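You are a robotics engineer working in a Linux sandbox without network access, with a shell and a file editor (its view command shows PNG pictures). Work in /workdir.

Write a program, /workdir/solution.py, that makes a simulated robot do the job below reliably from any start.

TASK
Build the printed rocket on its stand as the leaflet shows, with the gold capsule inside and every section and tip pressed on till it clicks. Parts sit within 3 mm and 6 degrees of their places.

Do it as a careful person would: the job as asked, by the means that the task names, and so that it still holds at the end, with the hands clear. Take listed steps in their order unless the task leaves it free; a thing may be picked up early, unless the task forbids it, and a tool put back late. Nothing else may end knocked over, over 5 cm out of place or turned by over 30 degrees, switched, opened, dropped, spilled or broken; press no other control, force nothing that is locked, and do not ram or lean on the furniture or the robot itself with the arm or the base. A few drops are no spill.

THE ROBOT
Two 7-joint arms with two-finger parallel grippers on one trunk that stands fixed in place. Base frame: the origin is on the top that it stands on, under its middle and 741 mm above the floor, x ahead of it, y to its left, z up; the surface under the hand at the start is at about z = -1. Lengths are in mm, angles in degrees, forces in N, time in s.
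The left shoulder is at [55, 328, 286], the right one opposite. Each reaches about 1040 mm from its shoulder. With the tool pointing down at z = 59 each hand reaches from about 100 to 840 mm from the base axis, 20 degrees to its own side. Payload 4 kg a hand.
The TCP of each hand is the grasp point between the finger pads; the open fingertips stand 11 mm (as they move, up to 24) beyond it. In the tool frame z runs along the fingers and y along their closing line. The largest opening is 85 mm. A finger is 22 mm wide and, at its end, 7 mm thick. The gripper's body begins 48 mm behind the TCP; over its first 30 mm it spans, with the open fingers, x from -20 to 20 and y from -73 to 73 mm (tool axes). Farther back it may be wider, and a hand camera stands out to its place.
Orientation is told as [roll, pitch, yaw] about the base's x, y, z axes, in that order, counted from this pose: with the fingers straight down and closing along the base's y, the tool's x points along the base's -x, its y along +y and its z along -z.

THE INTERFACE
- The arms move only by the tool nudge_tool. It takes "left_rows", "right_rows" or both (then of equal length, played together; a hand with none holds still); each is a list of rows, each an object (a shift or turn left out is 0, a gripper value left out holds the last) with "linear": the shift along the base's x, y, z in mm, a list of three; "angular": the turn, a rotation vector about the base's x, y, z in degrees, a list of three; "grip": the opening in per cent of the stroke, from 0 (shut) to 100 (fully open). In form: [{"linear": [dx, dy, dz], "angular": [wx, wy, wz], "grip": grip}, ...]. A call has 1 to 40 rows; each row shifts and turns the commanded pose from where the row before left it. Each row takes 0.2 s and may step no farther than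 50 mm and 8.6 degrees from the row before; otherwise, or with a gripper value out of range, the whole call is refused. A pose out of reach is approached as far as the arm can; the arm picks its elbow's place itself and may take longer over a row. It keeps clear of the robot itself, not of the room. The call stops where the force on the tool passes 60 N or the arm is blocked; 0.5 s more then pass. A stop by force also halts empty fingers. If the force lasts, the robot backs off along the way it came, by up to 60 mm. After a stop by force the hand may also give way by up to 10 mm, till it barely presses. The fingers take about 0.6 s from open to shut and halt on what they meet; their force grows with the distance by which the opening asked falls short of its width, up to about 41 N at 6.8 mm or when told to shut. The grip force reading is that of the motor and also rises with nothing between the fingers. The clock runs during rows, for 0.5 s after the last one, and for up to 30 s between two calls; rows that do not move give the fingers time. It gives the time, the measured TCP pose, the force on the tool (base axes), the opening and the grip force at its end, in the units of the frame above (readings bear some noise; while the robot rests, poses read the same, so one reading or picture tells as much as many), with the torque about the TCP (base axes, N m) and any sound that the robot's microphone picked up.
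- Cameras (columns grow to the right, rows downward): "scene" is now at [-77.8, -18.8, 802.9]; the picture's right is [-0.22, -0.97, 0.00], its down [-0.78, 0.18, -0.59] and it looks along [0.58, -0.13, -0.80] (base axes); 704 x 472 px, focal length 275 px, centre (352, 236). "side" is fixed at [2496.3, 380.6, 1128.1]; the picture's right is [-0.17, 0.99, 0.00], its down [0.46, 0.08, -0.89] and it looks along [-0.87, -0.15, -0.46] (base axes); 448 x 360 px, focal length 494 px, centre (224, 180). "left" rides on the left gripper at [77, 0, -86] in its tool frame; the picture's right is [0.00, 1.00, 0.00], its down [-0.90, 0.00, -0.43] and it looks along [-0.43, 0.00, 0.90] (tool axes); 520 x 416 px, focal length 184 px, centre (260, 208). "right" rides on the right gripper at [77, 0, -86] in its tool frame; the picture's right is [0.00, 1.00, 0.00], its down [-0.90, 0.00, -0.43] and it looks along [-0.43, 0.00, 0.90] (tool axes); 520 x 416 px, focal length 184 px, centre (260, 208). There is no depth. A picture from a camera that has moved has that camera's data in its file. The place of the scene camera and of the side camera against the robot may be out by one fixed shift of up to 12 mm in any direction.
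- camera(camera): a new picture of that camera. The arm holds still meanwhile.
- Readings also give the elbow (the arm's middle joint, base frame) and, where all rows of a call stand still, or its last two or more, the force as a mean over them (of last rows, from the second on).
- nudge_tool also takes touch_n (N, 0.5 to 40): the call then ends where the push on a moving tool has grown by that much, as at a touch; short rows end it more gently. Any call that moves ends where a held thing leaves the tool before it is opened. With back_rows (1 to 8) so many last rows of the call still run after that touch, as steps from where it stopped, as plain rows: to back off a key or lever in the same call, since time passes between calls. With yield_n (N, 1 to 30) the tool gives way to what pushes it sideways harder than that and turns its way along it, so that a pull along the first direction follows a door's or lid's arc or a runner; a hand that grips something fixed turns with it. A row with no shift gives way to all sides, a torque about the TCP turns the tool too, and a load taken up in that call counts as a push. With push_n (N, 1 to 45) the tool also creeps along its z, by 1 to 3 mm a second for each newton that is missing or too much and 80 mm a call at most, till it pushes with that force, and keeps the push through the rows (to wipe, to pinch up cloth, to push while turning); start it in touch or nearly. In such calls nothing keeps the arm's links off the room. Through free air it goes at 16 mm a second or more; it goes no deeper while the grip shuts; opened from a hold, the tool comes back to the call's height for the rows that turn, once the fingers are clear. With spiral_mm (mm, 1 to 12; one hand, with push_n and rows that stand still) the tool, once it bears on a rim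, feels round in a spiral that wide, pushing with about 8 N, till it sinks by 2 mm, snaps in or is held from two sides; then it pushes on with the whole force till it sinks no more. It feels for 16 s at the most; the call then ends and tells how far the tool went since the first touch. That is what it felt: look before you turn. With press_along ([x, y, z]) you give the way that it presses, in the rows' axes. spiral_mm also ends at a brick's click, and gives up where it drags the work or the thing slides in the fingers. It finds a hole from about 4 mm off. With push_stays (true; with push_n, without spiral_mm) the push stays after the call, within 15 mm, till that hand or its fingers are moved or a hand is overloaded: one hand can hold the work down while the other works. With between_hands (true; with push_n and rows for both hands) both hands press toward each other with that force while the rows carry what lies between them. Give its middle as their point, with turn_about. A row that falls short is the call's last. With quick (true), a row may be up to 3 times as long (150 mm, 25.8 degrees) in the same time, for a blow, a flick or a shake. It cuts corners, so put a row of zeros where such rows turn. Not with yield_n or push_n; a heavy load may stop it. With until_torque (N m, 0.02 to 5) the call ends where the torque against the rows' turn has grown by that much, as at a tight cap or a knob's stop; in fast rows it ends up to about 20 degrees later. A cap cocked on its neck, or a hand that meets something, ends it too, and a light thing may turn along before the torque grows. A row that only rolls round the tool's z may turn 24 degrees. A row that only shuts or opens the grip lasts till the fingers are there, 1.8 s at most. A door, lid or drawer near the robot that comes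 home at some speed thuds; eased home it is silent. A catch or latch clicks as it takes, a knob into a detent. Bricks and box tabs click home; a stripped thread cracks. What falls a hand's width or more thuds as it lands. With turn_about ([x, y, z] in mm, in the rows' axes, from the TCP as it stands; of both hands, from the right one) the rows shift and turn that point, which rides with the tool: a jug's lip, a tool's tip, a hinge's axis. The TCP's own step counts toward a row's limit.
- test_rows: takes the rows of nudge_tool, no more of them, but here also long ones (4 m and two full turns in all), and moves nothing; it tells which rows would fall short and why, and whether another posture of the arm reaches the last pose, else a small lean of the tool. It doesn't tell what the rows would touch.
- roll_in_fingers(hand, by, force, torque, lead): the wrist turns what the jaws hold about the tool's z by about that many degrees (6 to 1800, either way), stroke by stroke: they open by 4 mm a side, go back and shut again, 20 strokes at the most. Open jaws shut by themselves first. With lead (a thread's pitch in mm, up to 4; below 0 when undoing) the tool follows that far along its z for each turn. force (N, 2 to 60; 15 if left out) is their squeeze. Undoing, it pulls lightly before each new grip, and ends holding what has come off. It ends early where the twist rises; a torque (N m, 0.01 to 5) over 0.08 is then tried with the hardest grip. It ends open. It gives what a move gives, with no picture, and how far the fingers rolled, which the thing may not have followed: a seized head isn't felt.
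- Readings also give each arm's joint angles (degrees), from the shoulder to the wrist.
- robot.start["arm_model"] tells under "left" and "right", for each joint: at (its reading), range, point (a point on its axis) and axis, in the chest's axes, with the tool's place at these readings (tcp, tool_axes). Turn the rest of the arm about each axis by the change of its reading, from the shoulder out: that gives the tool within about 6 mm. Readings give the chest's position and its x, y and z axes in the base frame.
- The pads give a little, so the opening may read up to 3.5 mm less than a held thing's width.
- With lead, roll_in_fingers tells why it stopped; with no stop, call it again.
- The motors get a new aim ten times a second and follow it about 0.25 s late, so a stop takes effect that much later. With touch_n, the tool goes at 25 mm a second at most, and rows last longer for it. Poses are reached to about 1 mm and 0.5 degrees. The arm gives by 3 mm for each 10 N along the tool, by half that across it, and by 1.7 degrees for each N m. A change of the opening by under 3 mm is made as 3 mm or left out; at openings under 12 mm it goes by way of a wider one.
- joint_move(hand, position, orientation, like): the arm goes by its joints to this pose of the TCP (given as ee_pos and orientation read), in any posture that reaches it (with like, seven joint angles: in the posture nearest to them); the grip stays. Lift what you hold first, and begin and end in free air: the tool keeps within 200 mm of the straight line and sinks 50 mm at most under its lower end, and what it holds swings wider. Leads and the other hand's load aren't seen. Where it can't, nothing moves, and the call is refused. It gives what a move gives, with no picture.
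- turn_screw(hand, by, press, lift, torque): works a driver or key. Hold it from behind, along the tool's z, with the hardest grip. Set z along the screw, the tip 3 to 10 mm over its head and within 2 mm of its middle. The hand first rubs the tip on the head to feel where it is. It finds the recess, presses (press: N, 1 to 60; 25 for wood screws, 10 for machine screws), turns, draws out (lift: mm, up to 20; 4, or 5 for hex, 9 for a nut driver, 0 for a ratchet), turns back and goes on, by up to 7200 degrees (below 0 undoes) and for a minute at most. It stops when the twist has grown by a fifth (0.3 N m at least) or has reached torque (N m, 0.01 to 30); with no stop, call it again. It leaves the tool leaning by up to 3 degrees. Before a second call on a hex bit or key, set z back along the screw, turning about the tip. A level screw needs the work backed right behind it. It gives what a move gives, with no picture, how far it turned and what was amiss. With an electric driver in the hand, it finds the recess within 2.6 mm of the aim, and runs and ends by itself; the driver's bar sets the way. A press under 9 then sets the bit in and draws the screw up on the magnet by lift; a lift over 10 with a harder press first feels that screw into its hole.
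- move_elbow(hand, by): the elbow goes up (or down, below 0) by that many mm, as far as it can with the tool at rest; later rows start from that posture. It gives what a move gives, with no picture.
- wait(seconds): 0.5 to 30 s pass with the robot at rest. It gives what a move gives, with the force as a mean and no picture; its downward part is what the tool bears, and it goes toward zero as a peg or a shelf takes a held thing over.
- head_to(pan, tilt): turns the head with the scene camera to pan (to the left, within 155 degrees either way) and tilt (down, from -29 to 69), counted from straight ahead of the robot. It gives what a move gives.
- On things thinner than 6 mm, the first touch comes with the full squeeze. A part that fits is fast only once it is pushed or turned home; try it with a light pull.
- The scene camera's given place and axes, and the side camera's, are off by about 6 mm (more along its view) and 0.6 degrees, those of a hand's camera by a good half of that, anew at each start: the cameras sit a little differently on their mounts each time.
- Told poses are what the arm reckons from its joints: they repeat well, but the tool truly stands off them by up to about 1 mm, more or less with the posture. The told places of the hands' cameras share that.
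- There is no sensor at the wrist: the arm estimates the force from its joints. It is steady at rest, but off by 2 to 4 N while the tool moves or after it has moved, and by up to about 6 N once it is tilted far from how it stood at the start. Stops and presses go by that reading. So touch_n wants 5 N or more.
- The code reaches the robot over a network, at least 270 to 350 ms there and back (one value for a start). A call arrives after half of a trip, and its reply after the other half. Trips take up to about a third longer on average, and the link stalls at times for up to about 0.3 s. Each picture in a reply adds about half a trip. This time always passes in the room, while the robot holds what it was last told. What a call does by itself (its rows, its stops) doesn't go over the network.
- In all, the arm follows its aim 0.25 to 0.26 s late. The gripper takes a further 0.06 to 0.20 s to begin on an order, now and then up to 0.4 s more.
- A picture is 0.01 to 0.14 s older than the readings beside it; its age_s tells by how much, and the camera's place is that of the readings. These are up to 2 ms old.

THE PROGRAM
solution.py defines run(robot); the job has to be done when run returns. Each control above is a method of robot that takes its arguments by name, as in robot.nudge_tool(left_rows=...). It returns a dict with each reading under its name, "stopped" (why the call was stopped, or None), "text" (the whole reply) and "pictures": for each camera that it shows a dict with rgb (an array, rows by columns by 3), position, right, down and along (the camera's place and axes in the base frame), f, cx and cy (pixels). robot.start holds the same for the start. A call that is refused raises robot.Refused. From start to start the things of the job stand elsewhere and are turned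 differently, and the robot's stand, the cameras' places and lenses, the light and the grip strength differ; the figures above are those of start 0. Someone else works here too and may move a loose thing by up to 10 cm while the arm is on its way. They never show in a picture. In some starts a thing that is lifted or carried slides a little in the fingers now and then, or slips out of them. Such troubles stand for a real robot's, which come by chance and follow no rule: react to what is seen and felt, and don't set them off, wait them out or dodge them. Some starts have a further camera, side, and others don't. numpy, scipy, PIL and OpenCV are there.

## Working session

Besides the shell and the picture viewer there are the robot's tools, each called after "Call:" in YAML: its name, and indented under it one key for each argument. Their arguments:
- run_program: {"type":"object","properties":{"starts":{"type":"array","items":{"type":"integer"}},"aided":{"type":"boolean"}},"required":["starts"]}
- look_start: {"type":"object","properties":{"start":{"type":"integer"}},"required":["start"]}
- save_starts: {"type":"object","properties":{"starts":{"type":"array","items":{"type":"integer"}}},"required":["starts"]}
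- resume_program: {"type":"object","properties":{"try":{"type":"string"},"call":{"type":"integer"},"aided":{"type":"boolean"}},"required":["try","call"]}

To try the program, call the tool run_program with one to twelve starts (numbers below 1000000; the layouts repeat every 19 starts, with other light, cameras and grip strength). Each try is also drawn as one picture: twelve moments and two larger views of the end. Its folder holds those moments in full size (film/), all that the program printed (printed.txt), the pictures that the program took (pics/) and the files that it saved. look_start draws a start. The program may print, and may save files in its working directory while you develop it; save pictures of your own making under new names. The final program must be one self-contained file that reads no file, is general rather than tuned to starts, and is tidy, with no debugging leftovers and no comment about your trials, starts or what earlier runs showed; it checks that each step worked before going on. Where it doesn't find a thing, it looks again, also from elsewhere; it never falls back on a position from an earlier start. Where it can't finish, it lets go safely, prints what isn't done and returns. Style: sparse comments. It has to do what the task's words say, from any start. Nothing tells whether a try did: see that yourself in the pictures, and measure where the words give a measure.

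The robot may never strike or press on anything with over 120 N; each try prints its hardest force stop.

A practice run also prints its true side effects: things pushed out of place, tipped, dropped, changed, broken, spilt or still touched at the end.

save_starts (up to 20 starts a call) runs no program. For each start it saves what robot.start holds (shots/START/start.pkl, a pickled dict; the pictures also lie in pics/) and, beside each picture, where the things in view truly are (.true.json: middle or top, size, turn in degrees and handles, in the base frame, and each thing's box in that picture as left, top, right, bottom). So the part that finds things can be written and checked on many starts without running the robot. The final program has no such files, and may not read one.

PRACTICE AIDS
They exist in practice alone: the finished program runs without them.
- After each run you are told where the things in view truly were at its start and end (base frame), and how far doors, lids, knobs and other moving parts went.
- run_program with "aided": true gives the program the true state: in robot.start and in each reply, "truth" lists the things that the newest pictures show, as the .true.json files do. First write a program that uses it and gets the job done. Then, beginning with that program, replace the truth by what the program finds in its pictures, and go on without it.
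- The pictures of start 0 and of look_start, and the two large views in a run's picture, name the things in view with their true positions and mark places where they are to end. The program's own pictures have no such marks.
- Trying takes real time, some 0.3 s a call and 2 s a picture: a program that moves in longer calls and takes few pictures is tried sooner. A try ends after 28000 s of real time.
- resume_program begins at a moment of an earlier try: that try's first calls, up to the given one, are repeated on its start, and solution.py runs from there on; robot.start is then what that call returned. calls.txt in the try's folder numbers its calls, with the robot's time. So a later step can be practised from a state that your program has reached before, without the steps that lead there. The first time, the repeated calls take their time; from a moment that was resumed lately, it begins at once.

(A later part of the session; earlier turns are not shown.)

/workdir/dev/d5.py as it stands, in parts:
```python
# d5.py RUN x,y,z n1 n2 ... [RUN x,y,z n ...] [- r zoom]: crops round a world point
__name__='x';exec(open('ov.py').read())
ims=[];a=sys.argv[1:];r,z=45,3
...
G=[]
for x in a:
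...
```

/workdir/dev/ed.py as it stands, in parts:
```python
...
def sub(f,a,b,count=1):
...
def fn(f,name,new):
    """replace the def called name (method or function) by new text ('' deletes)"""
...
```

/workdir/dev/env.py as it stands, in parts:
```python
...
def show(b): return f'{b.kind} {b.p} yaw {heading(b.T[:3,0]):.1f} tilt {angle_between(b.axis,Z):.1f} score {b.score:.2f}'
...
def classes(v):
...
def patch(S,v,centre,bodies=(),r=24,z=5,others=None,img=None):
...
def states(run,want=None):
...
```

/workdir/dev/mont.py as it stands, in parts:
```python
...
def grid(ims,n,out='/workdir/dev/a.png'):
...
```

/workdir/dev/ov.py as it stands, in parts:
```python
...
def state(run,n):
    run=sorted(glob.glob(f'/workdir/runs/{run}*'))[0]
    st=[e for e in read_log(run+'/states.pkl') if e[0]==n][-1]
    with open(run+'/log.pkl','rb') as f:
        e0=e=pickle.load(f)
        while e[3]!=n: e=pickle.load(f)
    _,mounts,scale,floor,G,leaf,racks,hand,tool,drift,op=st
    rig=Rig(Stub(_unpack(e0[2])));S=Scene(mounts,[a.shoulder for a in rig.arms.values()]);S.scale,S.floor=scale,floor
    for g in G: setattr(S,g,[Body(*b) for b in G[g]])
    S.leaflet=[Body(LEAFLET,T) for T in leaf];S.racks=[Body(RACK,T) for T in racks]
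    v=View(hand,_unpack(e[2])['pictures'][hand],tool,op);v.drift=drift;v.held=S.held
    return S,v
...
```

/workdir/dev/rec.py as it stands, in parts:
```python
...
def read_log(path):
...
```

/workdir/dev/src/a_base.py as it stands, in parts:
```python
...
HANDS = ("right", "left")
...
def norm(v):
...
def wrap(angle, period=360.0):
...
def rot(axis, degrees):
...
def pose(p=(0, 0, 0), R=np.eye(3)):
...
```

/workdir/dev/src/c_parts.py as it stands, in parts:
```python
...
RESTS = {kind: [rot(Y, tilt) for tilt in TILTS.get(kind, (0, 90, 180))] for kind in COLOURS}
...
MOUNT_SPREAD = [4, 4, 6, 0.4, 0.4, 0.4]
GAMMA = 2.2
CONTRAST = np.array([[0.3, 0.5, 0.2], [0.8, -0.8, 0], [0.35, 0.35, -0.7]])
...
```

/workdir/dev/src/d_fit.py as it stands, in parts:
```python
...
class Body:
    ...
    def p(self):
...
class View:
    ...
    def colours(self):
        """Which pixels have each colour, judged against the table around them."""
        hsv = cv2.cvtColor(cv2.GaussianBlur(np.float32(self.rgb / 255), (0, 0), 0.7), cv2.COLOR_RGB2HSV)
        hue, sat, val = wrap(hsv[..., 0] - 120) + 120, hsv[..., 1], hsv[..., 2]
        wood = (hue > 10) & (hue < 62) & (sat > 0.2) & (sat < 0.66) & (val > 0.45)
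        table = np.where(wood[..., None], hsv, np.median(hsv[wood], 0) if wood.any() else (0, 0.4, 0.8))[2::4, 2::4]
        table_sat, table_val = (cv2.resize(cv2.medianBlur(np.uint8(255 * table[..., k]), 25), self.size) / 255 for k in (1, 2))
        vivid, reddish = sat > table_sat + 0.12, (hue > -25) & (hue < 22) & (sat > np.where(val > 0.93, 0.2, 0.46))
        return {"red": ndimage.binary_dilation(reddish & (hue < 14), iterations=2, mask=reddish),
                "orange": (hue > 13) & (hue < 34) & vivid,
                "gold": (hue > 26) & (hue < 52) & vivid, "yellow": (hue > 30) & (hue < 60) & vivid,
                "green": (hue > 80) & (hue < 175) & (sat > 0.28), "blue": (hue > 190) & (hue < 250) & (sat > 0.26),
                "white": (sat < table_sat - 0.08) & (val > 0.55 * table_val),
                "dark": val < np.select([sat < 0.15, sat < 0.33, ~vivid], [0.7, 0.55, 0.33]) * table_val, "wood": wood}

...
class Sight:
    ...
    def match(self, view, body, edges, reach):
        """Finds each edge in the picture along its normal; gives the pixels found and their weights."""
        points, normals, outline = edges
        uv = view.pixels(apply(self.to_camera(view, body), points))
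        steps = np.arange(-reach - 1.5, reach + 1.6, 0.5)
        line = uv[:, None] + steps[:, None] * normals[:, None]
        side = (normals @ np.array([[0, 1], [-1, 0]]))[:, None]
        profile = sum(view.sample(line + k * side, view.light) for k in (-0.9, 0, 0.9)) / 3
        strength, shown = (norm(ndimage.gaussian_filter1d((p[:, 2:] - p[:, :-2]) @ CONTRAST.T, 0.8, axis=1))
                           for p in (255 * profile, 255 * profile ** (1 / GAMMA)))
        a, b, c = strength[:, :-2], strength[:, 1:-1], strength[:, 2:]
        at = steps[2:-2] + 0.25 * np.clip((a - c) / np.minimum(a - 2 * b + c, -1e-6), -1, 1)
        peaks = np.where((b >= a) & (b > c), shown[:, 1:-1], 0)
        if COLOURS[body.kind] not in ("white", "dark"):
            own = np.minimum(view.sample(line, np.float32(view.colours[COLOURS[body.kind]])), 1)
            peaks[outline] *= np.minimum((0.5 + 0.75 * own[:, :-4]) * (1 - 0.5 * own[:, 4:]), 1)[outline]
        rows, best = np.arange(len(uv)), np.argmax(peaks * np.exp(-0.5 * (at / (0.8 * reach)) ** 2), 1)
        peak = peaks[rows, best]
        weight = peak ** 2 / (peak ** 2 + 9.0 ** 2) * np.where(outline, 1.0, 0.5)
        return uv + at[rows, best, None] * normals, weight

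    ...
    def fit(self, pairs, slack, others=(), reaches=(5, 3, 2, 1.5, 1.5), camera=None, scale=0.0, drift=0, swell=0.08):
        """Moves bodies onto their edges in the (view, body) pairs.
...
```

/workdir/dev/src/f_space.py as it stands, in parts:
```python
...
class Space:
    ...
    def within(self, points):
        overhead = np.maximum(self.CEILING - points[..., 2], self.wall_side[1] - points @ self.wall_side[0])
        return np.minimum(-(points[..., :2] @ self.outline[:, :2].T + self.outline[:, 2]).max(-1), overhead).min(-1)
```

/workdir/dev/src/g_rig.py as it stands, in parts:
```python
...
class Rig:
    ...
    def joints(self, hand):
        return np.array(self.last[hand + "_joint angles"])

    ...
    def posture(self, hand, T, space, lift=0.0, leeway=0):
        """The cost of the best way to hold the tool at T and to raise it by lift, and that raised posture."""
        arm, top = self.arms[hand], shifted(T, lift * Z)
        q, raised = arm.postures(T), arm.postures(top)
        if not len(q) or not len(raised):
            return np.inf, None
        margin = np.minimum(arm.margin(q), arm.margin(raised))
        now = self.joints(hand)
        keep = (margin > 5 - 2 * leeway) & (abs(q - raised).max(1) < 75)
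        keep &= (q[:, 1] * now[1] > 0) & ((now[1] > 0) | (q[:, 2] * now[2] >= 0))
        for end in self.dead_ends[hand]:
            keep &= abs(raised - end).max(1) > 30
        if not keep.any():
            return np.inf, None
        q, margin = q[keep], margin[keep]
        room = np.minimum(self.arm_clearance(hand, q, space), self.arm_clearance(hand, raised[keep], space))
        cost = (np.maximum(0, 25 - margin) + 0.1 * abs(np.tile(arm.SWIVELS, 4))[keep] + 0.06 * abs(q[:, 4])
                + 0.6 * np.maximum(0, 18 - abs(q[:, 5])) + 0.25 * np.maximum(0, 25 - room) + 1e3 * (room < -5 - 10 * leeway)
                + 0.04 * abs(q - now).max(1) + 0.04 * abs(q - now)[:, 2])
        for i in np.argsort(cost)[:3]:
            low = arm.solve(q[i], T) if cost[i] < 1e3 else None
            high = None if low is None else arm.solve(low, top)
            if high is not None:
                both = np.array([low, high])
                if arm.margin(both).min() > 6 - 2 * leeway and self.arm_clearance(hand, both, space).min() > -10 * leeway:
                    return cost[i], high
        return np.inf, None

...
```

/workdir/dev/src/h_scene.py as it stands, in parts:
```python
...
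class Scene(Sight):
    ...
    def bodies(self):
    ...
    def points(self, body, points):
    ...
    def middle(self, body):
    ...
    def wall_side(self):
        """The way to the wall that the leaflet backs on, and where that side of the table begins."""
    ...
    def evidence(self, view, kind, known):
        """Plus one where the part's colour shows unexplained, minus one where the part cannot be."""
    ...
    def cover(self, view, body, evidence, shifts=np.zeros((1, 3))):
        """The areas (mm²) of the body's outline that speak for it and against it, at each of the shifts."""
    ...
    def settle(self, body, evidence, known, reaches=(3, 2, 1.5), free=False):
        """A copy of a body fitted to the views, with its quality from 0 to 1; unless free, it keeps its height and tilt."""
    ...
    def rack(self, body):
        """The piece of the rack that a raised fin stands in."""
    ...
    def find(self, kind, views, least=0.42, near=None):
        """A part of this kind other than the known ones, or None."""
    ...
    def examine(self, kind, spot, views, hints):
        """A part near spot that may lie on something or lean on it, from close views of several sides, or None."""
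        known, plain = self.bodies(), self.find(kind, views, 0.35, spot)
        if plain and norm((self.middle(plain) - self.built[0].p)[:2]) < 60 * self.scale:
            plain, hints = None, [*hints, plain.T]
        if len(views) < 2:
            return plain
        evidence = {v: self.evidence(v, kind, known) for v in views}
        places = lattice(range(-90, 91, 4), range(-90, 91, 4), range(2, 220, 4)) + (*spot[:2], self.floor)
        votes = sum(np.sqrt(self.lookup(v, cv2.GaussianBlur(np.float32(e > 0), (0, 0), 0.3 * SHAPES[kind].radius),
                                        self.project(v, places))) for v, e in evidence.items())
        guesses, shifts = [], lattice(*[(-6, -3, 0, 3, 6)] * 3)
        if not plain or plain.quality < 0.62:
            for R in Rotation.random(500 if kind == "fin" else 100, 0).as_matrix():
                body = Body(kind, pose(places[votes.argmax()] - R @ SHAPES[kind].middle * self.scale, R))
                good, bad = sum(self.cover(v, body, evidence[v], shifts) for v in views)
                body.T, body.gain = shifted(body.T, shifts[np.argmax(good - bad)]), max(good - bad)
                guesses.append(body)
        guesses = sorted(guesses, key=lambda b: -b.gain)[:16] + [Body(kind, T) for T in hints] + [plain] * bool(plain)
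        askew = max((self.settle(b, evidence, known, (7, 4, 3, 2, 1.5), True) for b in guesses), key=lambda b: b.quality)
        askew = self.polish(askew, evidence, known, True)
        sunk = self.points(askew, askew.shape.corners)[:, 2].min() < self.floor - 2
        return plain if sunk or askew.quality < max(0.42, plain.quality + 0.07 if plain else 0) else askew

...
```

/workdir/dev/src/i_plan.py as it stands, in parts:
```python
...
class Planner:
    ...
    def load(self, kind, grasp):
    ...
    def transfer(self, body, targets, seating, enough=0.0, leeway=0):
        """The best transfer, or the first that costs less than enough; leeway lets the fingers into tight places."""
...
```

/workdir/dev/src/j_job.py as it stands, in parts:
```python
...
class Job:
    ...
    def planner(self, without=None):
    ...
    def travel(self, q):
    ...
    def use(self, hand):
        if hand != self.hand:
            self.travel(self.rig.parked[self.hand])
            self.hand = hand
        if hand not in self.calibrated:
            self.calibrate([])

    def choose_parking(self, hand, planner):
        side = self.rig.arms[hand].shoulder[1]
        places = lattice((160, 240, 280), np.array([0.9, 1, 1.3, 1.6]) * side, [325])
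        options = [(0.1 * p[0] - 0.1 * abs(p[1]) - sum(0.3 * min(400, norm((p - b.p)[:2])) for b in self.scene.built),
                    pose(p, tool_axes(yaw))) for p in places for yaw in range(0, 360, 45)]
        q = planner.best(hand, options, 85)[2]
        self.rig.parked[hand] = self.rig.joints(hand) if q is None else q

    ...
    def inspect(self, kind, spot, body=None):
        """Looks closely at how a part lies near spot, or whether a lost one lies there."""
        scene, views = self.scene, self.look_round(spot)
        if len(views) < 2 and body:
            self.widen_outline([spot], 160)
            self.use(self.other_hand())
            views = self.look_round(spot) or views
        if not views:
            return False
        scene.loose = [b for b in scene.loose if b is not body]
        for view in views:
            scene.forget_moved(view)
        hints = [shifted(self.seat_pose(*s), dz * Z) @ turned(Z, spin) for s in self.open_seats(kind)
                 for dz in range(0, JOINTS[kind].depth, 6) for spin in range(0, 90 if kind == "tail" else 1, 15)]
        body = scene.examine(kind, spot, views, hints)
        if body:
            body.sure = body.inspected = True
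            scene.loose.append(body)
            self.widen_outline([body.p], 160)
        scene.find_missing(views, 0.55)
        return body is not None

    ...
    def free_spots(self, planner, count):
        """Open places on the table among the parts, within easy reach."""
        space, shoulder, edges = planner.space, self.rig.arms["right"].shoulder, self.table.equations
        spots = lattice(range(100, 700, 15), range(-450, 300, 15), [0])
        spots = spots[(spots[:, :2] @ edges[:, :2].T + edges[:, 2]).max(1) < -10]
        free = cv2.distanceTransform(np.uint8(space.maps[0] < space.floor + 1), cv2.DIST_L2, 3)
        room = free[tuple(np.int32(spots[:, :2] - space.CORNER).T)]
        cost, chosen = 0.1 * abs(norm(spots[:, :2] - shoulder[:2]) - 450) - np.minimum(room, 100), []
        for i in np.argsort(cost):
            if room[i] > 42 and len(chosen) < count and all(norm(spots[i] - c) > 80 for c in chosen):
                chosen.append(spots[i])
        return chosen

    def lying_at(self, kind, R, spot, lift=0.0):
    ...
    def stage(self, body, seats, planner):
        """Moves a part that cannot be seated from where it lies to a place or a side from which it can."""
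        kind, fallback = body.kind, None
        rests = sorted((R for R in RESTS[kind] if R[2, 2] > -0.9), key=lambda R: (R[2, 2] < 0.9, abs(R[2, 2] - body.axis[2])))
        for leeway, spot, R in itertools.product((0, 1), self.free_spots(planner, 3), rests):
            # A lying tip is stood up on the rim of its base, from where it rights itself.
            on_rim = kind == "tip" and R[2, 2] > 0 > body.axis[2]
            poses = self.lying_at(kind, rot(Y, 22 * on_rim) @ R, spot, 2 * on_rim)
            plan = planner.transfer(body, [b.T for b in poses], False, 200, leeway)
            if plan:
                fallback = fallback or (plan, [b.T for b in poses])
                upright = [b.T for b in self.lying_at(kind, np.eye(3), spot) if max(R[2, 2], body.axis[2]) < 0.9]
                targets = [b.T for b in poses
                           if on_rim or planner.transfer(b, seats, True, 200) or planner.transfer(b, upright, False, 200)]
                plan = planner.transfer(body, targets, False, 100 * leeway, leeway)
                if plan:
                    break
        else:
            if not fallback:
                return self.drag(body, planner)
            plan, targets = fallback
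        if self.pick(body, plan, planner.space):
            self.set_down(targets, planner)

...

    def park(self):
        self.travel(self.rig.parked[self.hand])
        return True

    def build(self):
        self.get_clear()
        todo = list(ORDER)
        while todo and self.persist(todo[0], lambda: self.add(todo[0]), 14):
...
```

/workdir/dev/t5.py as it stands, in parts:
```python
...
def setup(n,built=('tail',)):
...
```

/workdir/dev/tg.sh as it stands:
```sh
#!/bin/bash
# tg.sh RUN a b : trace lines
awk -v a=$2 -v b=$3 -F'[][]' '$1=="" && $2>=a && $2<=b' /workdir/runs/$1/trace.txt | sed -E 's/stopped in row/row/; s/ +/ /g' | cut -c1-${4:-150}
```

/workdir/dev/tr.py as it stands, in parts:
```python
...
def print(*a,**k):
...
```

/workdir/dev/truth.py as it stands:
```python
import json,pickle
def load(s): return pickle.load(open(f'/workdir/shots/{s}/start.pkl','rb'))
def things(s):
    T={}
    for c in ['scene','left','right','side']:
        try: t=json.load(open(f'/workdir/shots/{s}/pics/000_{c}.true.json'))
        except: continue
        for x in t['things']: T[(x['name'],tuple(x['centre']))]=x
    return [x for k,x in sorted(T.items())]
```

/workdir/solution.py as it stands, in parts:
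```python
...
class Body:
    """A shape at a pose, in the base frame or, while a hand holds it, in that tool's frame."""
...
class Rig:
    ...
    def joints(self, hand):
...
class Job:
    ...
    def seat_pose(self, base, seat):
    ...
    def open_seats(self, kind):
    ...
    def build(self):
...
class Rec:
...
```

```bash
cd /workdir/dev; cat > x1.py <<'EOF'
from ed import *
sub('g',"""((now[1] > 0) | (q[:, 2] * now[2] >= 0))
""","""((now[1] > 0) | (q[:, 2] * now[2] >= 0))
        keep &= abs((q - now)[:, 0] - (q - now)[:, 2]) < 180
""")
sub('f',"""        overhead = np.maximum(self.CEILING - points[..., 2], self.wall_side[1] - points @ self.wall_side[0])
""","""        below = self.CEILING - points[..., 2]
        overhead = np.clip(self.wall_side[1] - points @ self.wall_side[0], below, below + 90)
""")
sub('j',"""            self.travel(self.rig.parked[self.hand])
            self.hand = hand
""","""            self.park()
            self.hand = hand
""")
fn('j','park','')
sub('j',"""    def choose_parking(""","""    def park(self):
        if any(end is self.rig.parked[self.hand] for end in self.rig.dead_ends[self.hand]):
            self.choose_parking(self.hand, self.planner())
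        self.travel(self.rig.parked[self.hand])
        return True

    def choose_parking(""")
exec(open('t5.py').read())
print([[round(load(n)[h+'_joint angles'][0]-load(n)[h+'_joint angles'][2]) for h in HANDS] for n in range(19)])
J=setup(10,['tail','fin','fin','fin']);S=J.scene;k='fin'
b0=[b for b in S.loose if b.kind==k][0];S.loose.remove(b0);P=J.planner(b0)
for spot in J.free_spots(P,9):
    up=[b.T for b in J.lying_at(k,np.eye(3),spot)];t=time.time()
    print(spot,*[(lambda p:round(p.cost) if p else '-')(P.transfer(b,up,False,200)) for b in J.lying_at(k,RESTS[k][2],spot)],'%.0fs'%(time.time()-t))
EOF
OMP_NUM_THREADS=1 python3 x1.py; ./tg.sh 038_start29 186 233 130 | grep -E "confirm|\] pick|inspect|lower" | cut -c1-125 | head -7;  ./tg.sh 038_start26 624 780 130 | grep -E "\] pick|inspect|search|PRINT" | cut -c1-105
```

```text
[[37, -30], [42, 32], [37, -17], [45, 0], [36, -24], [-38, -28], [41, -24], [40, 42], [37, -18], [37, 0], [-31, 42], [-36, -30], [44, 41], [37, -7], [-29, 54], [44, -37], [37, 41], [35, -30], [36, -23]]
[100. 150.   0.] - 156 159 - - - - - - - - - 0s
[ 610. -150.    0.] 123 123 145 - - - 127 123 128 - 144 132 0s
[235.   0.   0.] 165 149 147 148 141 161 162 152 154 - 173 174 0s
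[310.  45.   0.] 177 - - 181 - - - - - 189 174 171 0s
[490. -90.   0.] - 164 - 171 190 177 - - - 180 - - 0s
[130.  45.   0.] - 183 146 141 147 - - - - - - - 0s
[ 250. -120.    0.] 192 147 129 128 136 130 128 129 156 172 - - 0s
[ 340. -135.    0.] 148 151 - 149 139 - 141 130 140 177 - 196 0s
[ 205. -255.    0.] - 144 138 131 134 131 136 171 173 - - - 0s
[186] pick fin [124.1 -99.4 -0.2] yaw -139.1 tilt 90.0 q0.61 right cost 165 lean 37/52 w 4.2
[192] confirm -> True fin [120.4 -99.5 -0.2] yaw -145.8 tilt 90.0 q0.72
[194] confirm -> True fin [120.8 -97.6 -0.1] yaw -166.0 tilt 90.0 q0.67
[195] lower -> short -0.6 off [ 0.4 -0.1] at [ 157.7 -113.1 38.6] F [ 0.6 -1.8 0.9] op 20.0 t 479 
[209] inspect -> True fin [ 240.9 -155.3 4. ] yaw -75.2 tilt 90.0 q0.68 | fin [121.6 -97.9 3.7] yaw -22.9 tilt 0.0 q0.76 cpu 
[209] pick fin [121.6 -97.9 3.7] yaw -22.9 tilt 0.0 q0.76 left cost 82 lean 7/8 w 4.2
[216] confirm -> True fin [122. -98.7 3.7] yaw -23.0 tilt 0.0 q0.71
[624] search 
[661] inspect -> False 
[661] PRINT capsule: the capsule is not where it seemed to be
[662] search 
[708] inspect -> False 
[716] inspect -> False 
[725] inspect -> False 
[745] inspect -> True capsule [504.6 -37.2 2.5] yaw -54.6 tilt 90.0 q0.52
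[745] pick capsule [504.6 -37.2 2.5] yaw -54.6 tilt 90.0 q0.52 left cost 17 lean 0/0 w 13.5
[754] pick -> True at [498.8 -28.8 110.7] F [-0.8 0.1 -0.6] op 13.7 t 1686 
[761] pick capsule [ 469.8 -125.6 2.5] yaw 149.9 tilt 90.0 q0.00 left cost 124 lean 60/30 w 13.5
[771] pick -> True at [ 444.3 -109. 106.3] F [ 0.2 -0.2 -0.4] op 13.7 t 1721 
[780] pick capsule [ 460. -120. -4.2] yaw -120.0 tilt 0.0 q0.00 left cost 31 lean 0/0 w 13.5
```

```bash
cd /workdir/dev; cp ../solution.py tmp/sol38.py; cat > x1.py <<'EOF'
exec(open('tmp/sol38.py').read().split('# ---- dev tracing')[0]);exec(open('drop.py').read())
def tr(*a):pass
R=Rec(None,'/workdir/runs/038_start29/log.pkl',331,None);J=Job(R)
try: J.build()
except EndOfLog as e: print('END',R.n,e)
S=J.scene;b=[b for b in S.loose if b.kind=='fin'][0];P=J.planner(b);print(b.T,J.rig.parked,J.rig.joints('right'))
seats=[J.seat_pose(*s) for s in J.open_seats('fin')]
for spot in J.free_spots(P,3):
    up=[b.T for b in J.lying_at('fin',np.eye(3),spot)];f=lambda p:round(p.cost) if p else '-'
    print(spot,f(P.transfer(b,up,False,200)),'onward',*[f(P.transfer(Body('fin',T),seats,True,200)) for T in up],'each',*[f(P.transfer(b,[T],False,200)) for T in up])
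EOF
OMP_NUM_THREADS=1 python3 x1.py 2>&1 | tail -12
```

```text
fin: it slipped out of the fingers
fin: it slipped out of the fingers
fin: the fingers did not close on the fin as planned
fin: it slipped out of the fingers
END 331 end
[[ -0.5   0.    0.9  92.3]
 [ -0.9   0.   -0.5 182.8]
 [ -0.   -1.   -0.    4.2]
 [  0.    0.    0.    1. ]] {'left': array([105.7,  31.7, 147. , 118.5, -16.6,  89. , 135.7]), 'right': array([ 71.7,  16.1, 152.2, 114.3,  -7.6,  80.1, -97.3])} [ 79.8  32.6   2.9 104.3 -24.   38.5  91. ]
[100. 150.   0.] 143 onward 42 - - 93 78 84 89 - 57 47 49 73 each - 143 - - - - - - - - - -
[ 610. -150.    0.] 130 onward 62 71 64 63 62 60 59 58 57 57 57 57 each 130 130 - - - - 135 - 136 - - 137
[295.  45.   0.] 155 onward 56 59 65 64 63 62 61 60 58 57 56 56 each 155 148 - - - - - - - 137 167 165
```

```bash
cd /workdir/dev; cat > x1.py <<'EOF'
from ed import *
sub('j',"for leeway, spot, R in itertools.product((0, 1), self.free_spots(planner, 3), rests):","for leeway, R, spot in itertools.product((0, 1), rests, self.free_spots(planner, 3)):")
sub('j',"""        for i in np.argsort(cost):
            if room""","""        for T in self.rig.tried:
            cost += 20 * (norm(spots[:, :2] - T[:2, 3]) < 70)
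        for i in np.argsort(cost):
            if room""")
EOF
python3 x1.py; grep -E "^   fin" ../runs/038_start29/trace.txt; ./tg.sh 038_start29 60 186 300 | grep inspect | sed -E 's/.*(fin \[ ?12[0-9][^|]*).*/\1/' ; python3 d5.py 038_start26 511,-47,3 652 656 661 742 745 038_start29 140,-105,20 72 76 80 - 30 2.5
```

```text
   fin [ 106.3 -130.9    4.2] yaw -23.0 tilt 0.0 q0.71
   fin [134.2 -65.2   4.2] yaw -23.1 tilt 0.0 q0.77
   fin [120.4 -98.3   4.2] yaw -22.6 tilt 0.0 q0.80
   fin [  92.3 -163.8    4.2] yaw -23.0 tilt 0.0 q0.71
fin [120.4 -98.3 4.2] yaw -22.6 tilt 0.0 q0.80 
fin [124.1 -99.4 -0.2] yaw -139.1 tilt 90.0 q0.61 cpu 6
```

View /workdir/dev/a.png

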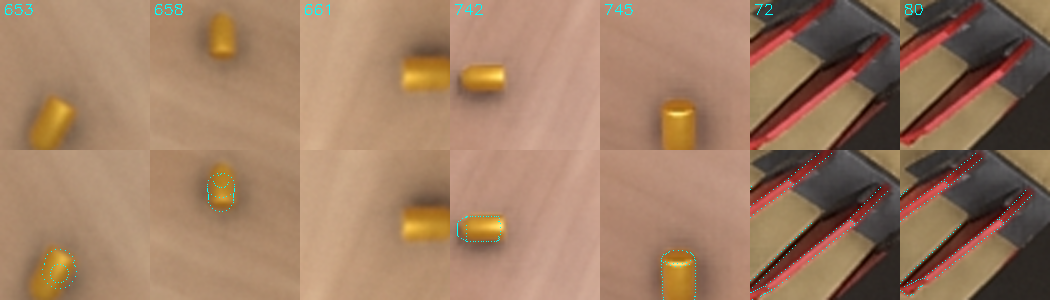

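```bash
cd /workdir/dev; cat > x1.py <<'EOF'
__name__='x';exec(open('ov.py').read())
np.set_printoptions(precision=2)
L=list(states('038_start26',lambda e:654<=e[0]<=661));S=L[-1][1];V=[l[2] for l in L]
for v in V:
    b=S.find('capsule',[v],.2);print(b and (show(b),round(b.quality,2),b.seen),[(x['centre'],x['yaw']) for x in (v.truth['things'] if isinstance(v.truth,dict) else v.truth) if x['name']=='capsule'])
b=S.find('capsule',V,.1);print(show(b),b.quality)
L=list(states('038_start29',lambda e:156<=e[0]<=166));S=L[-1][1];V=[l[2] for l in L];b=Body('fin',pose((120.4,-98.3,4.2),rot(Z,-22.6)));ims=[]
for n,_,v in L:
    known=[x for x in L[0][1].bodies() if norm(x.p-b.p)>3 or x.kind!='fin'];e=S.evidence(v,'fin',known);print(n,v.hand,S.cover(v,b,e).T,S.settle(b,{v:e},known).score)
    ims.append(patch(S,v,S.middle(b),[b],60,2))
grid([i for i in ims if i is not None],4)
import truth
H=[]
for n in range(39):
    for h in HANDS:
        x=cv2.cvtColor(np.float32(truth.load(n)['pictures'][h]['rgb'][:230]/255),cv2.COLOR_RGB2HSV).reshape(-1,3);x[:,0]=wrap(x[:,0]);x=x[(x[:,1]>.15)&(x[:,2]>.45)&(abs(x[:,0]-25)<40)];H.append(np.median(x,0))
H=np.array(H);print(np.sort(H,0)[[0,1,2,3,39,-3,-2,-1]].T)
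EOF
OMP_NUM_THREADS=1 python3 x1.py
```

```text
('capsule [503.71 -38.08   2.53] yaw 116.4 tilt 90.0 score 0.29', np.float64(0.24), np.float64(78.500000001)) [([499.0, -27.0, 3.0], 32.0)]
('capsule [505.12 -37.52   2.53] yaw 117.5 tilt 90.0 score 0.46', np.float64(0.41), np.float64(59.500000001)) [([499.0, -27.0, 3.0], 32.0)]
capsule [504.12 -38.12   2.56] yaw 117.0 tilt 90.0 score 0.37 0.31647381187878315
158 left [[302.8   0. ]] 0.8706929215555386
161 left [[491.8   25.09]] 0.7886455633245317
164 left [[886.85  41.73]] 0.781213635004241
[[16.15 18.75 19.15 19.44 31.76 53.24 55.06 57.21]
 [ 0.17  0.22  0.23  0.25  0.35  0.49  0.51  0.53]
 [ 0.51  0.55  0.57  0.57  0.74  0.88  0.89  0.99]]
```

```bash
cd /workdir/dev; cat > x1.py <<'EOF'
__name__='x';exec(open('ov.py').read())
np.set_printoptions(precision=2);ims=[]
L=list(states('038_start26',lambda e:e[0] in (661,751,749,768)));S=L[-1][1]
for n,S,v in L:
    S.loose=[b for b in S.loose if b.kind!='capsule'];b=S.find('capsule',[v],.2);print(n,show(b));ims+=[patch(S,v,S.middle(b),[b],24,5),patch(S,v,S.middle(b),[b],24,5,img=classes(v))]
prev=1
for e in read_log('/workdir/runs/038_start29/states.pkl'):
    has=any(k=='fin' and norm(T[:3,3]-(120.4,-98.3,4.2))<2 for k,T,_ in e[4]['loose'])
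    if prev and not has and 40<e[0]<190: print('gone at',e[0]);n0=e[0]
    prev=has
L=list(states('038_start29',lambda e:n0-9<=e[0]<=n0));b=Body('fin',pose((120.4,-98.3,4.2),rot(Z,-22.6)))
for n,S,v in L[-3:]:
    known=[x for x in L[0][1].bodies() if norm(x.p-b.p)>3 or x.kind!='fin'];e=S.evidence(v,'fin',known);print(n,v.hand,S.cover(v,b,e).T,S.settle(b,{v:e},known).score)
    ims.append(patch(S,v,S.middle(b),[b],60,2))
grid([i for i in ims if i is not None][:8],4)
EOF
OMP_NUM_THREADS=1 python3 x1.py
```

```text
661 capsule [505.12 -37.52   2.53] yaw 117.5 tilt 90.0 score 0.46
gone at 152
147 left [[332.56   3.82]] 0.8065105623536569
149 left [[329.58   3.88]] 0.8036945445270427
152 left [[0. 0.]] 0.0
```

View /workdir/dev/a.png

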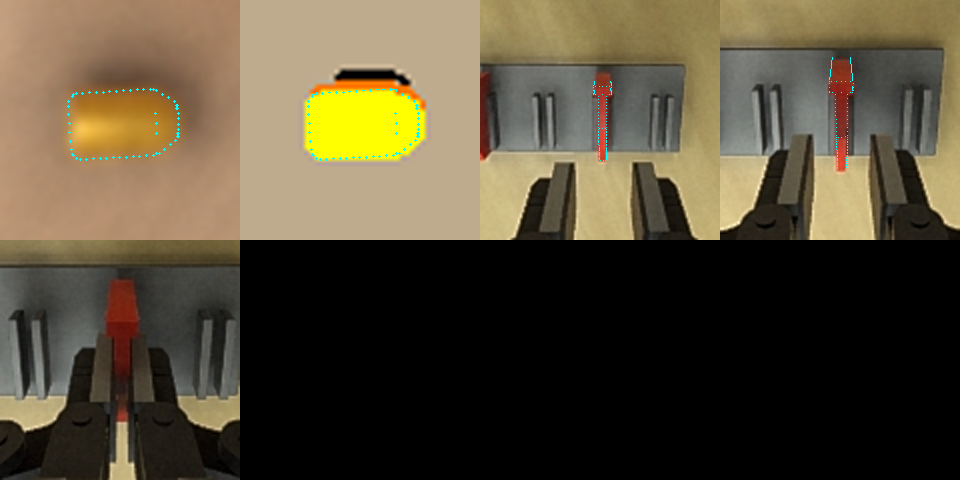

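```bash
cd /workdir/dev; ./tg.sh 038_start29 120 170 230 | grep -E "\] pick|inspect"
```

```text
[120] pick fin [134.2 -65.2 4.2] yaw -23.1 tilt 0.0 q0.77 left cost 49 lean 15/15 w 4.2
[130] pick -> True at [163.1 -77.3 130.9] F [-2. 0.1 -2. ] op 4.1 t 313 
[143] inspect -> True fin [120.4 -98.3 4.2] yaw -22.6 tilt 0.0 q0.80 | fin [ 92.3 -163.8 4.2] yaw -23.0 tilt 0.0 q0.71 | fin [ 240.9 -155.3 4. ] yaw -75.2 tilt 90.0 q0.68
[143] pick fin [120.4 -98.3 4.2] yaw -22.6 tilt 0.0 q0.80 left cost 37 lean 7/7 w 4.2
[164] inspect -> True fin [ 92.3 -163.8 4.2] yaw -23.0 tilt 0.0 q0.71 | fin [ 240.9 -155.3 4. ] yaw -75.2 tilt 90.0 q0.68 | fin [124.1 -99.4 -0.2] yaw -139.1 tilt 90.0 q0.61 cpu 6
[164] pick fin [ 92.3 -163.8 4.2] yaw -23.0 tilt 0.0 q0.71 left cost 58 lean 23/22 w 4.2
```

```bash
cd /workdir/dev; cat > x1.py <<'EOF'
from ed import *
sub('d',"(peak ** 2 + 9.0 ** 2)","(peak ** 2 + FAINT_EDGE.get(body.kind, 9) ** 2)")
sub('c',"GAMMA = 2.2",'FAINT_EDGE = {"capsule": 4.5}\nGAMMA = 2.2')
sub('j',"scene.examine(kind, spot, views, hints)",'scene.examine(kind, spot, views, hints + [rack.T for rack in scene.racks if kind == "fin"])')
sub('h',"plain.quality < 0.62","plain.quality < 0.68")
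sub('d',"(hue > 10) & (hue < 62) & (sat > 0.2)","(hue > 8) & (hue < 62) & (sat > 0.2)")
sub('d',"""        vivid, reddish = sat > table_sat + 0.12, (hue > -25) & (hue < 22) & (sat > np.where(val > 0.93, 0.2, 0.46))
""","""        glaring = (val > 0.93) & (hue < np.median(table[..., 0]) - 18)
        vivid, reddish = sat > table_sat + 0.12, (hue > -25) & (hue < 22) & (sat > np.where(glaring, 0.2, 0.46))
""")
__name__='x';exec(open('ov.py').read())
np.set_printoptions(precision=2)
L=list(states('038_start26',lambda e:652<=e[0]<=661));S=L[-1][1];V=[l[2] for l in L]
for v in V:
    b=S.find('capsule',[v],.2);print(b and (show(b),round(b.quality,2)))
    b=Body('capsule',b.T);S.fit([(v,b)],{b:[4,4,.2,0,0,12]},swell=2);print(show(b))
b=S.find('capsule',V,.1);print(show(b),b.quality)
EOF
OMP_NUM_THREADS=1 python3 x1.py
```

```text
('capsule [505.14 -37.47   2.53] yaw 135.0 tilt 90.0 score 0.57', np.float64(0.52))
capsule [505.17 -37.43   2.53] yaw 132.2 tilt 90.0 score 0.55
('capsule [493.43 -19.14   2.53] yaw 114.7 tilt 90.0 score 0.39', np.float64(0.34))
capsule [494.03 -19.74   2.53] yaw 122.1 tilt 90.0 score 0.43
('capsule [505.12 -37.55   2.53] yaw 115.8 tilt 90.0 score 0.63', np.float64(0.58))
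capsule [504.79 -37.94   2.53] yaw 98.0 tilt 90.0 score 0.63
capsule [504.74 -37.88   2.54] yaw 122.1 tilt 90.0 score 0.50 0.4538350592757057
```

```bash
cd /workdir/dev && wc -l src/*.py && cat mk.sh && cat s2.sh && cat two.sh && ls /workdir && ls /workdir/runs 2>/dev/null | tail -20
```

```text
    88 src/a_base.py
    89 src/b_shape.py
    72 src/c_parts.py
   219 src/d_fit.py
    72 src/e_arm.py
    68 src/f_space.py
   269 src/g_rig.py
   276 src/h_scene.py
   143 src/i_plan.py
   673 src/j_job.py
  1969 total
#!/bin/bash
cd /workdir/dev; cat src/*.py rec.py "$@" > ../solution.py; python3 -c "exec(open('../solution.py').read())"
#!/bin/bash
/workdir/dev/sm.sh $1 | sed -E "s/<[0-9]+ DROP [^>]*> (\*thud[^ ]* )?<[0-9]+ [a-z]+: it slipped out of the fingers>/DROP/g; s/it slipped out of the fingers/slipped/g; s/, still to be put on[^>]*//" | sed -E 's/<[0-9]+ T \[[ -]*[012]\.[0-9 ]+[ -]*[012]\.[0-9 ]+[ -]*[012]\.[0-9 ]*\] tilt [^>]*> //g; s/p20\/[-0-9.]+ press \*[0-9]+ p44\/[0-9.]+ //g; s/\*[0-9]+ p20\/[0-9.]+ //g' | python3 -c "import sys,re;print(re.sub(r'\|\d+:(tai|fin|col|boo|tan|ban|cab|cap) [LR]\d+/\d+ (?=\|)','',sys.stdin.read()))"
#!/bin/bash
export OMP_NUM_THREADS=1; cd /workdir/dev
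timeout 560 python3 t3.py $1 0 2 4 6 8 10 12 14 16 18 > o1.txt 2>&1 &
timeout 560 python3 t3.py $1 1 3 5 7 9 11 13 15 17 > o2.txt 2>&1; wait; cat o1.txt o2.txt | uniq | grep -v "^ "
dev
pics
runs
shots
solution.py
start0
034_start16
034_start17
034_start18
034_start9
035_start20
035_start21
035_start22
035_start24
035_start38
035_start42
036_start23
036_start38
036_start42
037_start20
037_start25
037_start42
038_start26
038_start27
038_start28
038_start29
```

```bash
cd /workdir/dev && cat src/a_base.py src/b_shape.py src/c_parts.py
```

```text
"""Builds the model rocket on its stand. Lengths are in mm, angles in degrees, forces in N."""
import collections
import functools
import itertools
import warnings

import cv2
import numpy as np
from scipy import ndimage
from scipy.sparse.csgraph import dijkstra
from scipy.spatial import ConvexHull, cKDTree
from scipy.spatial.transform import Rotation

warnings.filterwarnings("ignore", message="Gimbal lock")

X, Y, Z = np.eye(3)
HANDS = ("right", "left")
TOOL_DOWN = np.diag([-1.0, 1.0, -1.0])


class Failed(Exception):
    """A step that could not be done."""


class Lost(Failed):
    """A part that is nowhere to be seen."""


def unit(v):
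    v = np.asarray(v, float)
    return v / np.maximum(np.linalg.norm(v, axis=-1, keepdims=True), 1e-12)


def norm(v):
    return np.linalg.norm(v, axis=-1)


def lattice(*axes):
    return np.array(list(itertools.product(*axes)), float)


def wrap(angle, period=360.0):
    return (angle + period / 2) % period - period / 2


def rot(axis, degrees):
    x, y, z = axis
    k = np.array([[0, -z, y], [z, 0, -x], [-y, x, 0.0]])
    a = np.radians(degrees)[..., None, None]
    return np.eye(3) + np.sin(a) * k + (1 - np.cos(a)) * (k @ k)


def from_rotvec(v):
    return Rotation.from_rotvec(v, degrees=True).as_matrix()


def to_rotvec(R):
    return Rotation.from_matrix(R).as_rotvec(degrees=True)


def angle_between(a, b):
    return np.degrees(np.arccos(np.clip(np.sum(unit(a) * unit(b), -1), -1, 1)))


def heading(v):
    return np.degrees(np.arctan2(v[1], v[0]))


def pose(p=(0, 0, 0), R=np.eye(3)):
    T = np.eye(4)
    T[:3, :3], T[:3, 3] = R, p
    return T


def inv(T):
    return pose(-T[:3, :3].T @ T[:3, 3], T[:3, :3].T)


def apply(T, points):
    return np.asarray(points, float) @ T[:3, :3].T + T[:3, 3]


def shifted(T, d):
    return pose(T[:3, 3] + d, T[:3, :3])


def turned(axis, degrees):
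    return pose(R=rot(axis, degrees))


# ---------------------------------------------------------------- shapes

def box(x, y, z):
    return [(a, b, c) for a in x for b in y for c in z]


def segment(a, b, spacing=1.5):
    a, b = np.array(a, float), np.array(b, float)
    n = max(2, int(norm(b - a) / spacing + 0.37))
    t = np.linspace(0, 1, 2 * n + 1)[1::2, None]
    return a + t * (b - a), np.tile(unit(b - a), (n, 1))


def ring(r, z, x=0.0, y=0.0):
    a = np.linspace(0, 2 * np.pi, int(np.clip(3 * r + 0.37, 20, 120)), endpoint=False)
    c, s = np.cos(a), np.sin(a)
    return np.stack([x + r * c, y + r * s, z + 0 * a], 1), np.stack([-s, c, 0 * a], 1)


class Shape:
    """A union of lathed bodies (x, y, [(radius, height), ...]) and convex blocks, with further drawn edges."""

    def __init__(self, lathes=(), blocks=(), marks=()):
        self.lathes = [(np.array([x, y, 0.0]), np.array(p, float)) for x, y, p in lathes]
        self.hulls = [ConvexHull(np.array(b, float)) for b in blocks]
        edges, self.pieces, self.flanks, self.bends = list(marks), [h.points for h in self.hulls], [], []
        for c, p in self.lathes:
            way = unit(np.diff(np.vstack([(0, p[0, 1]), p, (0, p[-1, 1])]), axis=0))
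            for (r, z), a, b in zip(p, way, way[1:]):
                q, t = ring(r, z, *c[:2])
                if a @ b >= 0.9:
                    self.bends.append((q, t, np.array([np.cross(t, Z) * dz - Z * dr for dr, dz in (a, b)])))
                elif r > 2:
                    edges.append((q, t))
            steps = [i + 1 for i in range(len(p) - 1) if p[i, 1] == p[i + 1, 1]]
            for part in np.split(p, steps):
                self.pieces.append(np.vstack([ring(1, 0)[0] * r + c + z * Z for r, z in part]))
                self.pieces[-1] = np.vstack([self.pieces[-1]] + [ring(r, z, *c[:2])[0] for r, z in part if r > 8])
                for a, b in zip(part, part[1:]):
                    if b[1] - a[1] > 1.6:
                        q, t = segment((a[0], 0, a[1]), (b[0], 0, b[1]))
                        self.flanks.append(np.column_stack([np.tile(c[:2], (len(q), 1)), q[:, ::2], t[:, 0] / t[:, 2]]))
        for h in self.hulls:
            for i, (tri, near) in enumerate(zip(h.simplices, h.neighbors)):
                edges += [segment(*h.points[np.delete(tri, k)]) for k, j in enumerate(near)
                          if j > i and h.equations[i, :3] @ h.equations[j, :3] < 0.95]
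        self.points, self.tangents = (np.vstack(e) for e in zip(*edges))
        self.planes = [np.unique(h.equations.round(5), axis=0) for h in self.hulls]
        self.corners = np.vstack(self.pieces)
        self.low, self.high = self.corners.min(0), self.corners.max(0)
        self.middle, self.radius = (self.low + self.high) / 2, norm(self.high - self.low) / 2

    def edges(self, eye):
        """Edge points and their tangents, with the outline of the round flanks as seen from eye."""
        points, tangents = [self.points], [self.tangents]
        for q, t, normals in self.bends:
            turns_away = np.sum(normals * (eye - q), 2).prod(0) < 0
            points.append(q[turns_away])
            tangents.append(t[turns_away])
        if self.flanks:
            x, y, r, z, slope = np.vstack(self.flanks).T
            c = (r + slope * (eye[2] - z)) / np.maximum(np.hypot(eye[0] - x, eye[1] - y), 1e-6)
            for side in (1, -1):
                a = np.arctan2(eye[1] - y, eye[0] - x) + side * np.arccos(np.clip(c, -1, 1))
                points.append(np.stack([x + r * np.cos(a), y + r * np.sin(a), z], 1)[abs(c) < 1])
                tangents.append(unit(np.stack([slope * np.cos(a), slope * np.sin(a), 1 + 0 * a], 1))[abs(c) < 1])
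        return np.vstack(points), np.vstack(tangents)

    def inside(self, q, depth):
        hit = np.zeros(len(q), bool)
        for c, p in self.lathes:
            r = np.minimum(*(np.interp(q[:, 2] + d, p[:, 1], p[:, 0], 0, 0) for d in (depth, -depth)))
            hit |= np.hypot(q[:, 0] - c[0], q[:, 1] - c[1]) < r - depth
        for e in self.planes:
            hit |= (q @ e[:, :3].T + e[:, 3]).max(1) < -depth
        return hit

    def hides(self, points, eye, depth=0.25):
        way = unit(eye - points)
        with np.errstate(divide="ignore", invalid="ignore"):
            t = np.sort([(self.low + min(depth, 0) - points) / way, (self.high - min(depth, 0) - points) / way], 0)
        a, b = np.maximum(np.nanmax(t[0], 1), 0.8), np.minimum(np.nanmin(t[1], 1), norm(eye - points))
        hidden = a < b
        t = a[hidden, None] + (b - a)[hidden, None] * np.linspace(0, 1, 28) ** 1.6
        q = points[hidden, None] + way[hidden, None] * t[..., None]
        hidden[hidden] = self.inside(q.reshape(-1, 3), depth).reshape(t.shape).any(1)
        return hidden


def section(height, radius=22, peg=11, peg_height=8, bevel=0.7, marks=()):
    top = height + peg_height
    return Shape([(0, 0, [(radius - bevel, 0), (radius, bevel), (radius, height - bevel), (radius - bevel, height),
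                          (peg, height), (peg, top - 1.2), (peg - 1.2, top)])],
                 marks=[ring(peg + 1, 0), *marks])


def cone(shank, height, radii, hole):
    return Shape([(0, 0, [(radii[0], 0), *zip(radii, np.linspace(shank, height, len(radii)))])], marks=[ring(hole, 0)])


def slot_edges():
    path = np.array([(21.9, 0, 6), (21.9, 2.3, 6), (21.9, 2.3, 50), (17.8, 2.3, 50), (17.8, 4.3, 50), (13.2, 4.3, 50),
                     (13.2, 0, 50)])
    paths = [path * (1, side, 1) @ rot(Z, turn).T for turn in (0, 90, 180, 270) for side in (1, -1)]
    return [segment(a, b, 1.2) for p in paths for a, b in zip(p, p[1:])]


PIN = 38.5 / 2 ** 0.5
SHAPES = {
    "stand": Shape([(0, 0, [(62, 1), (62, 9.8), (60, 12), (18, 12), (18, 20.9), (16.9, 22)]),
                    *[(k, k, [(9, 12), (9, 21), (8, 22), (5, 22), (5, 37), (4, 38)]) for k in (PIN, -PIN)]],
                   [box((-8, 8), (-8, 8), (22, 34.4)) + box((-6.4, 6.4), (-6.4, 6.4), (36,))]),
    "tail": section(50, bevel=0.01, marks=slot_edges()),
    "fin": Shape(blocks=[box((0, 4), (-4, 4), (0, 43.5)),
                         box((4, 46.5), (-2, 2), (0, 20)) + box((4, 20.5), (-2, 2), (43.5,))]),
    "collar": section(13),
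    "booster": section(62, 11, 6, 7, 0.4),
    "tip": cone(7, 27.3, [11, 10.85, 10.3, 9.1, 7.1, 4.4, 0.8], 6.6),
    "tank": section(36),
    "band": section(13),
    "cabin": section(26, marks=[ring(7.7, 34)]),
    "capsule": Shape([(0, 0, [(6.35, 0), (7.15, 0.8), (7.15, 19), (3.8, 24)])]),
    "nose": cone(14, 55.7, [22, 21.7, 20.1, 17.2, 13.2, 7.8, 1.2], 11.6),
}
COLOURS = {"stand": "dark", "nose": "red", "fin": "red", "tank": "blue", "booster": "orange", "tip": "green",
           "band": "yellow", "capsule": "gold", "collar": "dark", "tail": "white", "cabin": "white"}
COUNTS = {**dict.fromkeys(COLOURS, 1), "fin": 4, "booster": 2, "tip": 2}
TILTS = {"stand": [0], "capsule": [0, 90], "tip": [114, 94, 0], "nose": [92, 113, 0], "fin": [0, -90],
         "collar": [0, 81, 90, 180], "band": [0, 81, 90, 180]}
RESTS = {kind: [rot(Y, tilt) for tilt in TILTS.get(kind, (0, 90, 180))] for kind in COLOURS}
RESTS["tail"][1] = rot(Y, 90) @ rot(Z, 45)
RESTS["fin"] += [rot(Y, 2.7) @ rot(X, a) for a in (90, -90)]
# Per part: the top of the flank that can be held, and how much of that flank has to stay free to seat it.
FLANKS = {"tail": (50, 26), "collar": (13, 1.5), "tank": (36, 10), "band": (13, 1.5), "cabin": (26, 4),
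          "booster": (62, 48), "capsule": (19, 10), "tip": (11, -0.5), "nose": (22, 1.5), "fin": (43.5, 17)}
RACK_HEIGHT = 4.2
RACK = Shape(blocks=[box((-5, 53), (-21, 21), (-4, 0.5)), box((7, 44), (-7, 7), (0, 10))])
SLOPE = rot(Y, -60) @ X
LEAFLET = Shape(blocks=[box((-8, 215), (-222, 222), (0,)) + box((152, 165), (-222, 222), (272,))])
MOUNT_SPREAD = [4, 4, 6, 0.4, 0.4, 0.4]
FAINT_EDGE = {"capsule": 4.5}
GAMMA = 2.2
CONTRAST = np.array([[0.3, 0.5, 0.2], [0.8, -0.8, 0], [0.35, 0.35, -0.7]])


def fingertip(opening):
    """How far the fingertips stand beyond the TCP."""
    return np.sqrt(57.15 ** 2 - (opening / 2 - 5.4) ** 2) - 32.5


@functools.lru_cache(None)
def gripper(opening):
    end, blocks = fingertip(opening), [box((-38, 38), (-38, 38), (-130, -75)) + box((-18, 18), (-30, 30), (-48,))]
    for side in (1, -1):
        pad, back, outer, knuckle = side * (opening / 2 + np.array([0, 7, 13, 27]))
        blocks += [box((-11, 11), (pad, back), (end - 38, end)) + box((-9, 9), (outer,), (end - 38, end - 6)),
                   box((-14, 14), (pad + 3 * side, knuckle), (end - 50, end - 38))
                   + box((-20, 20), (8 * side, 68 * side), (-85, -75))]
    return Shape(blocks=blocks)
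```

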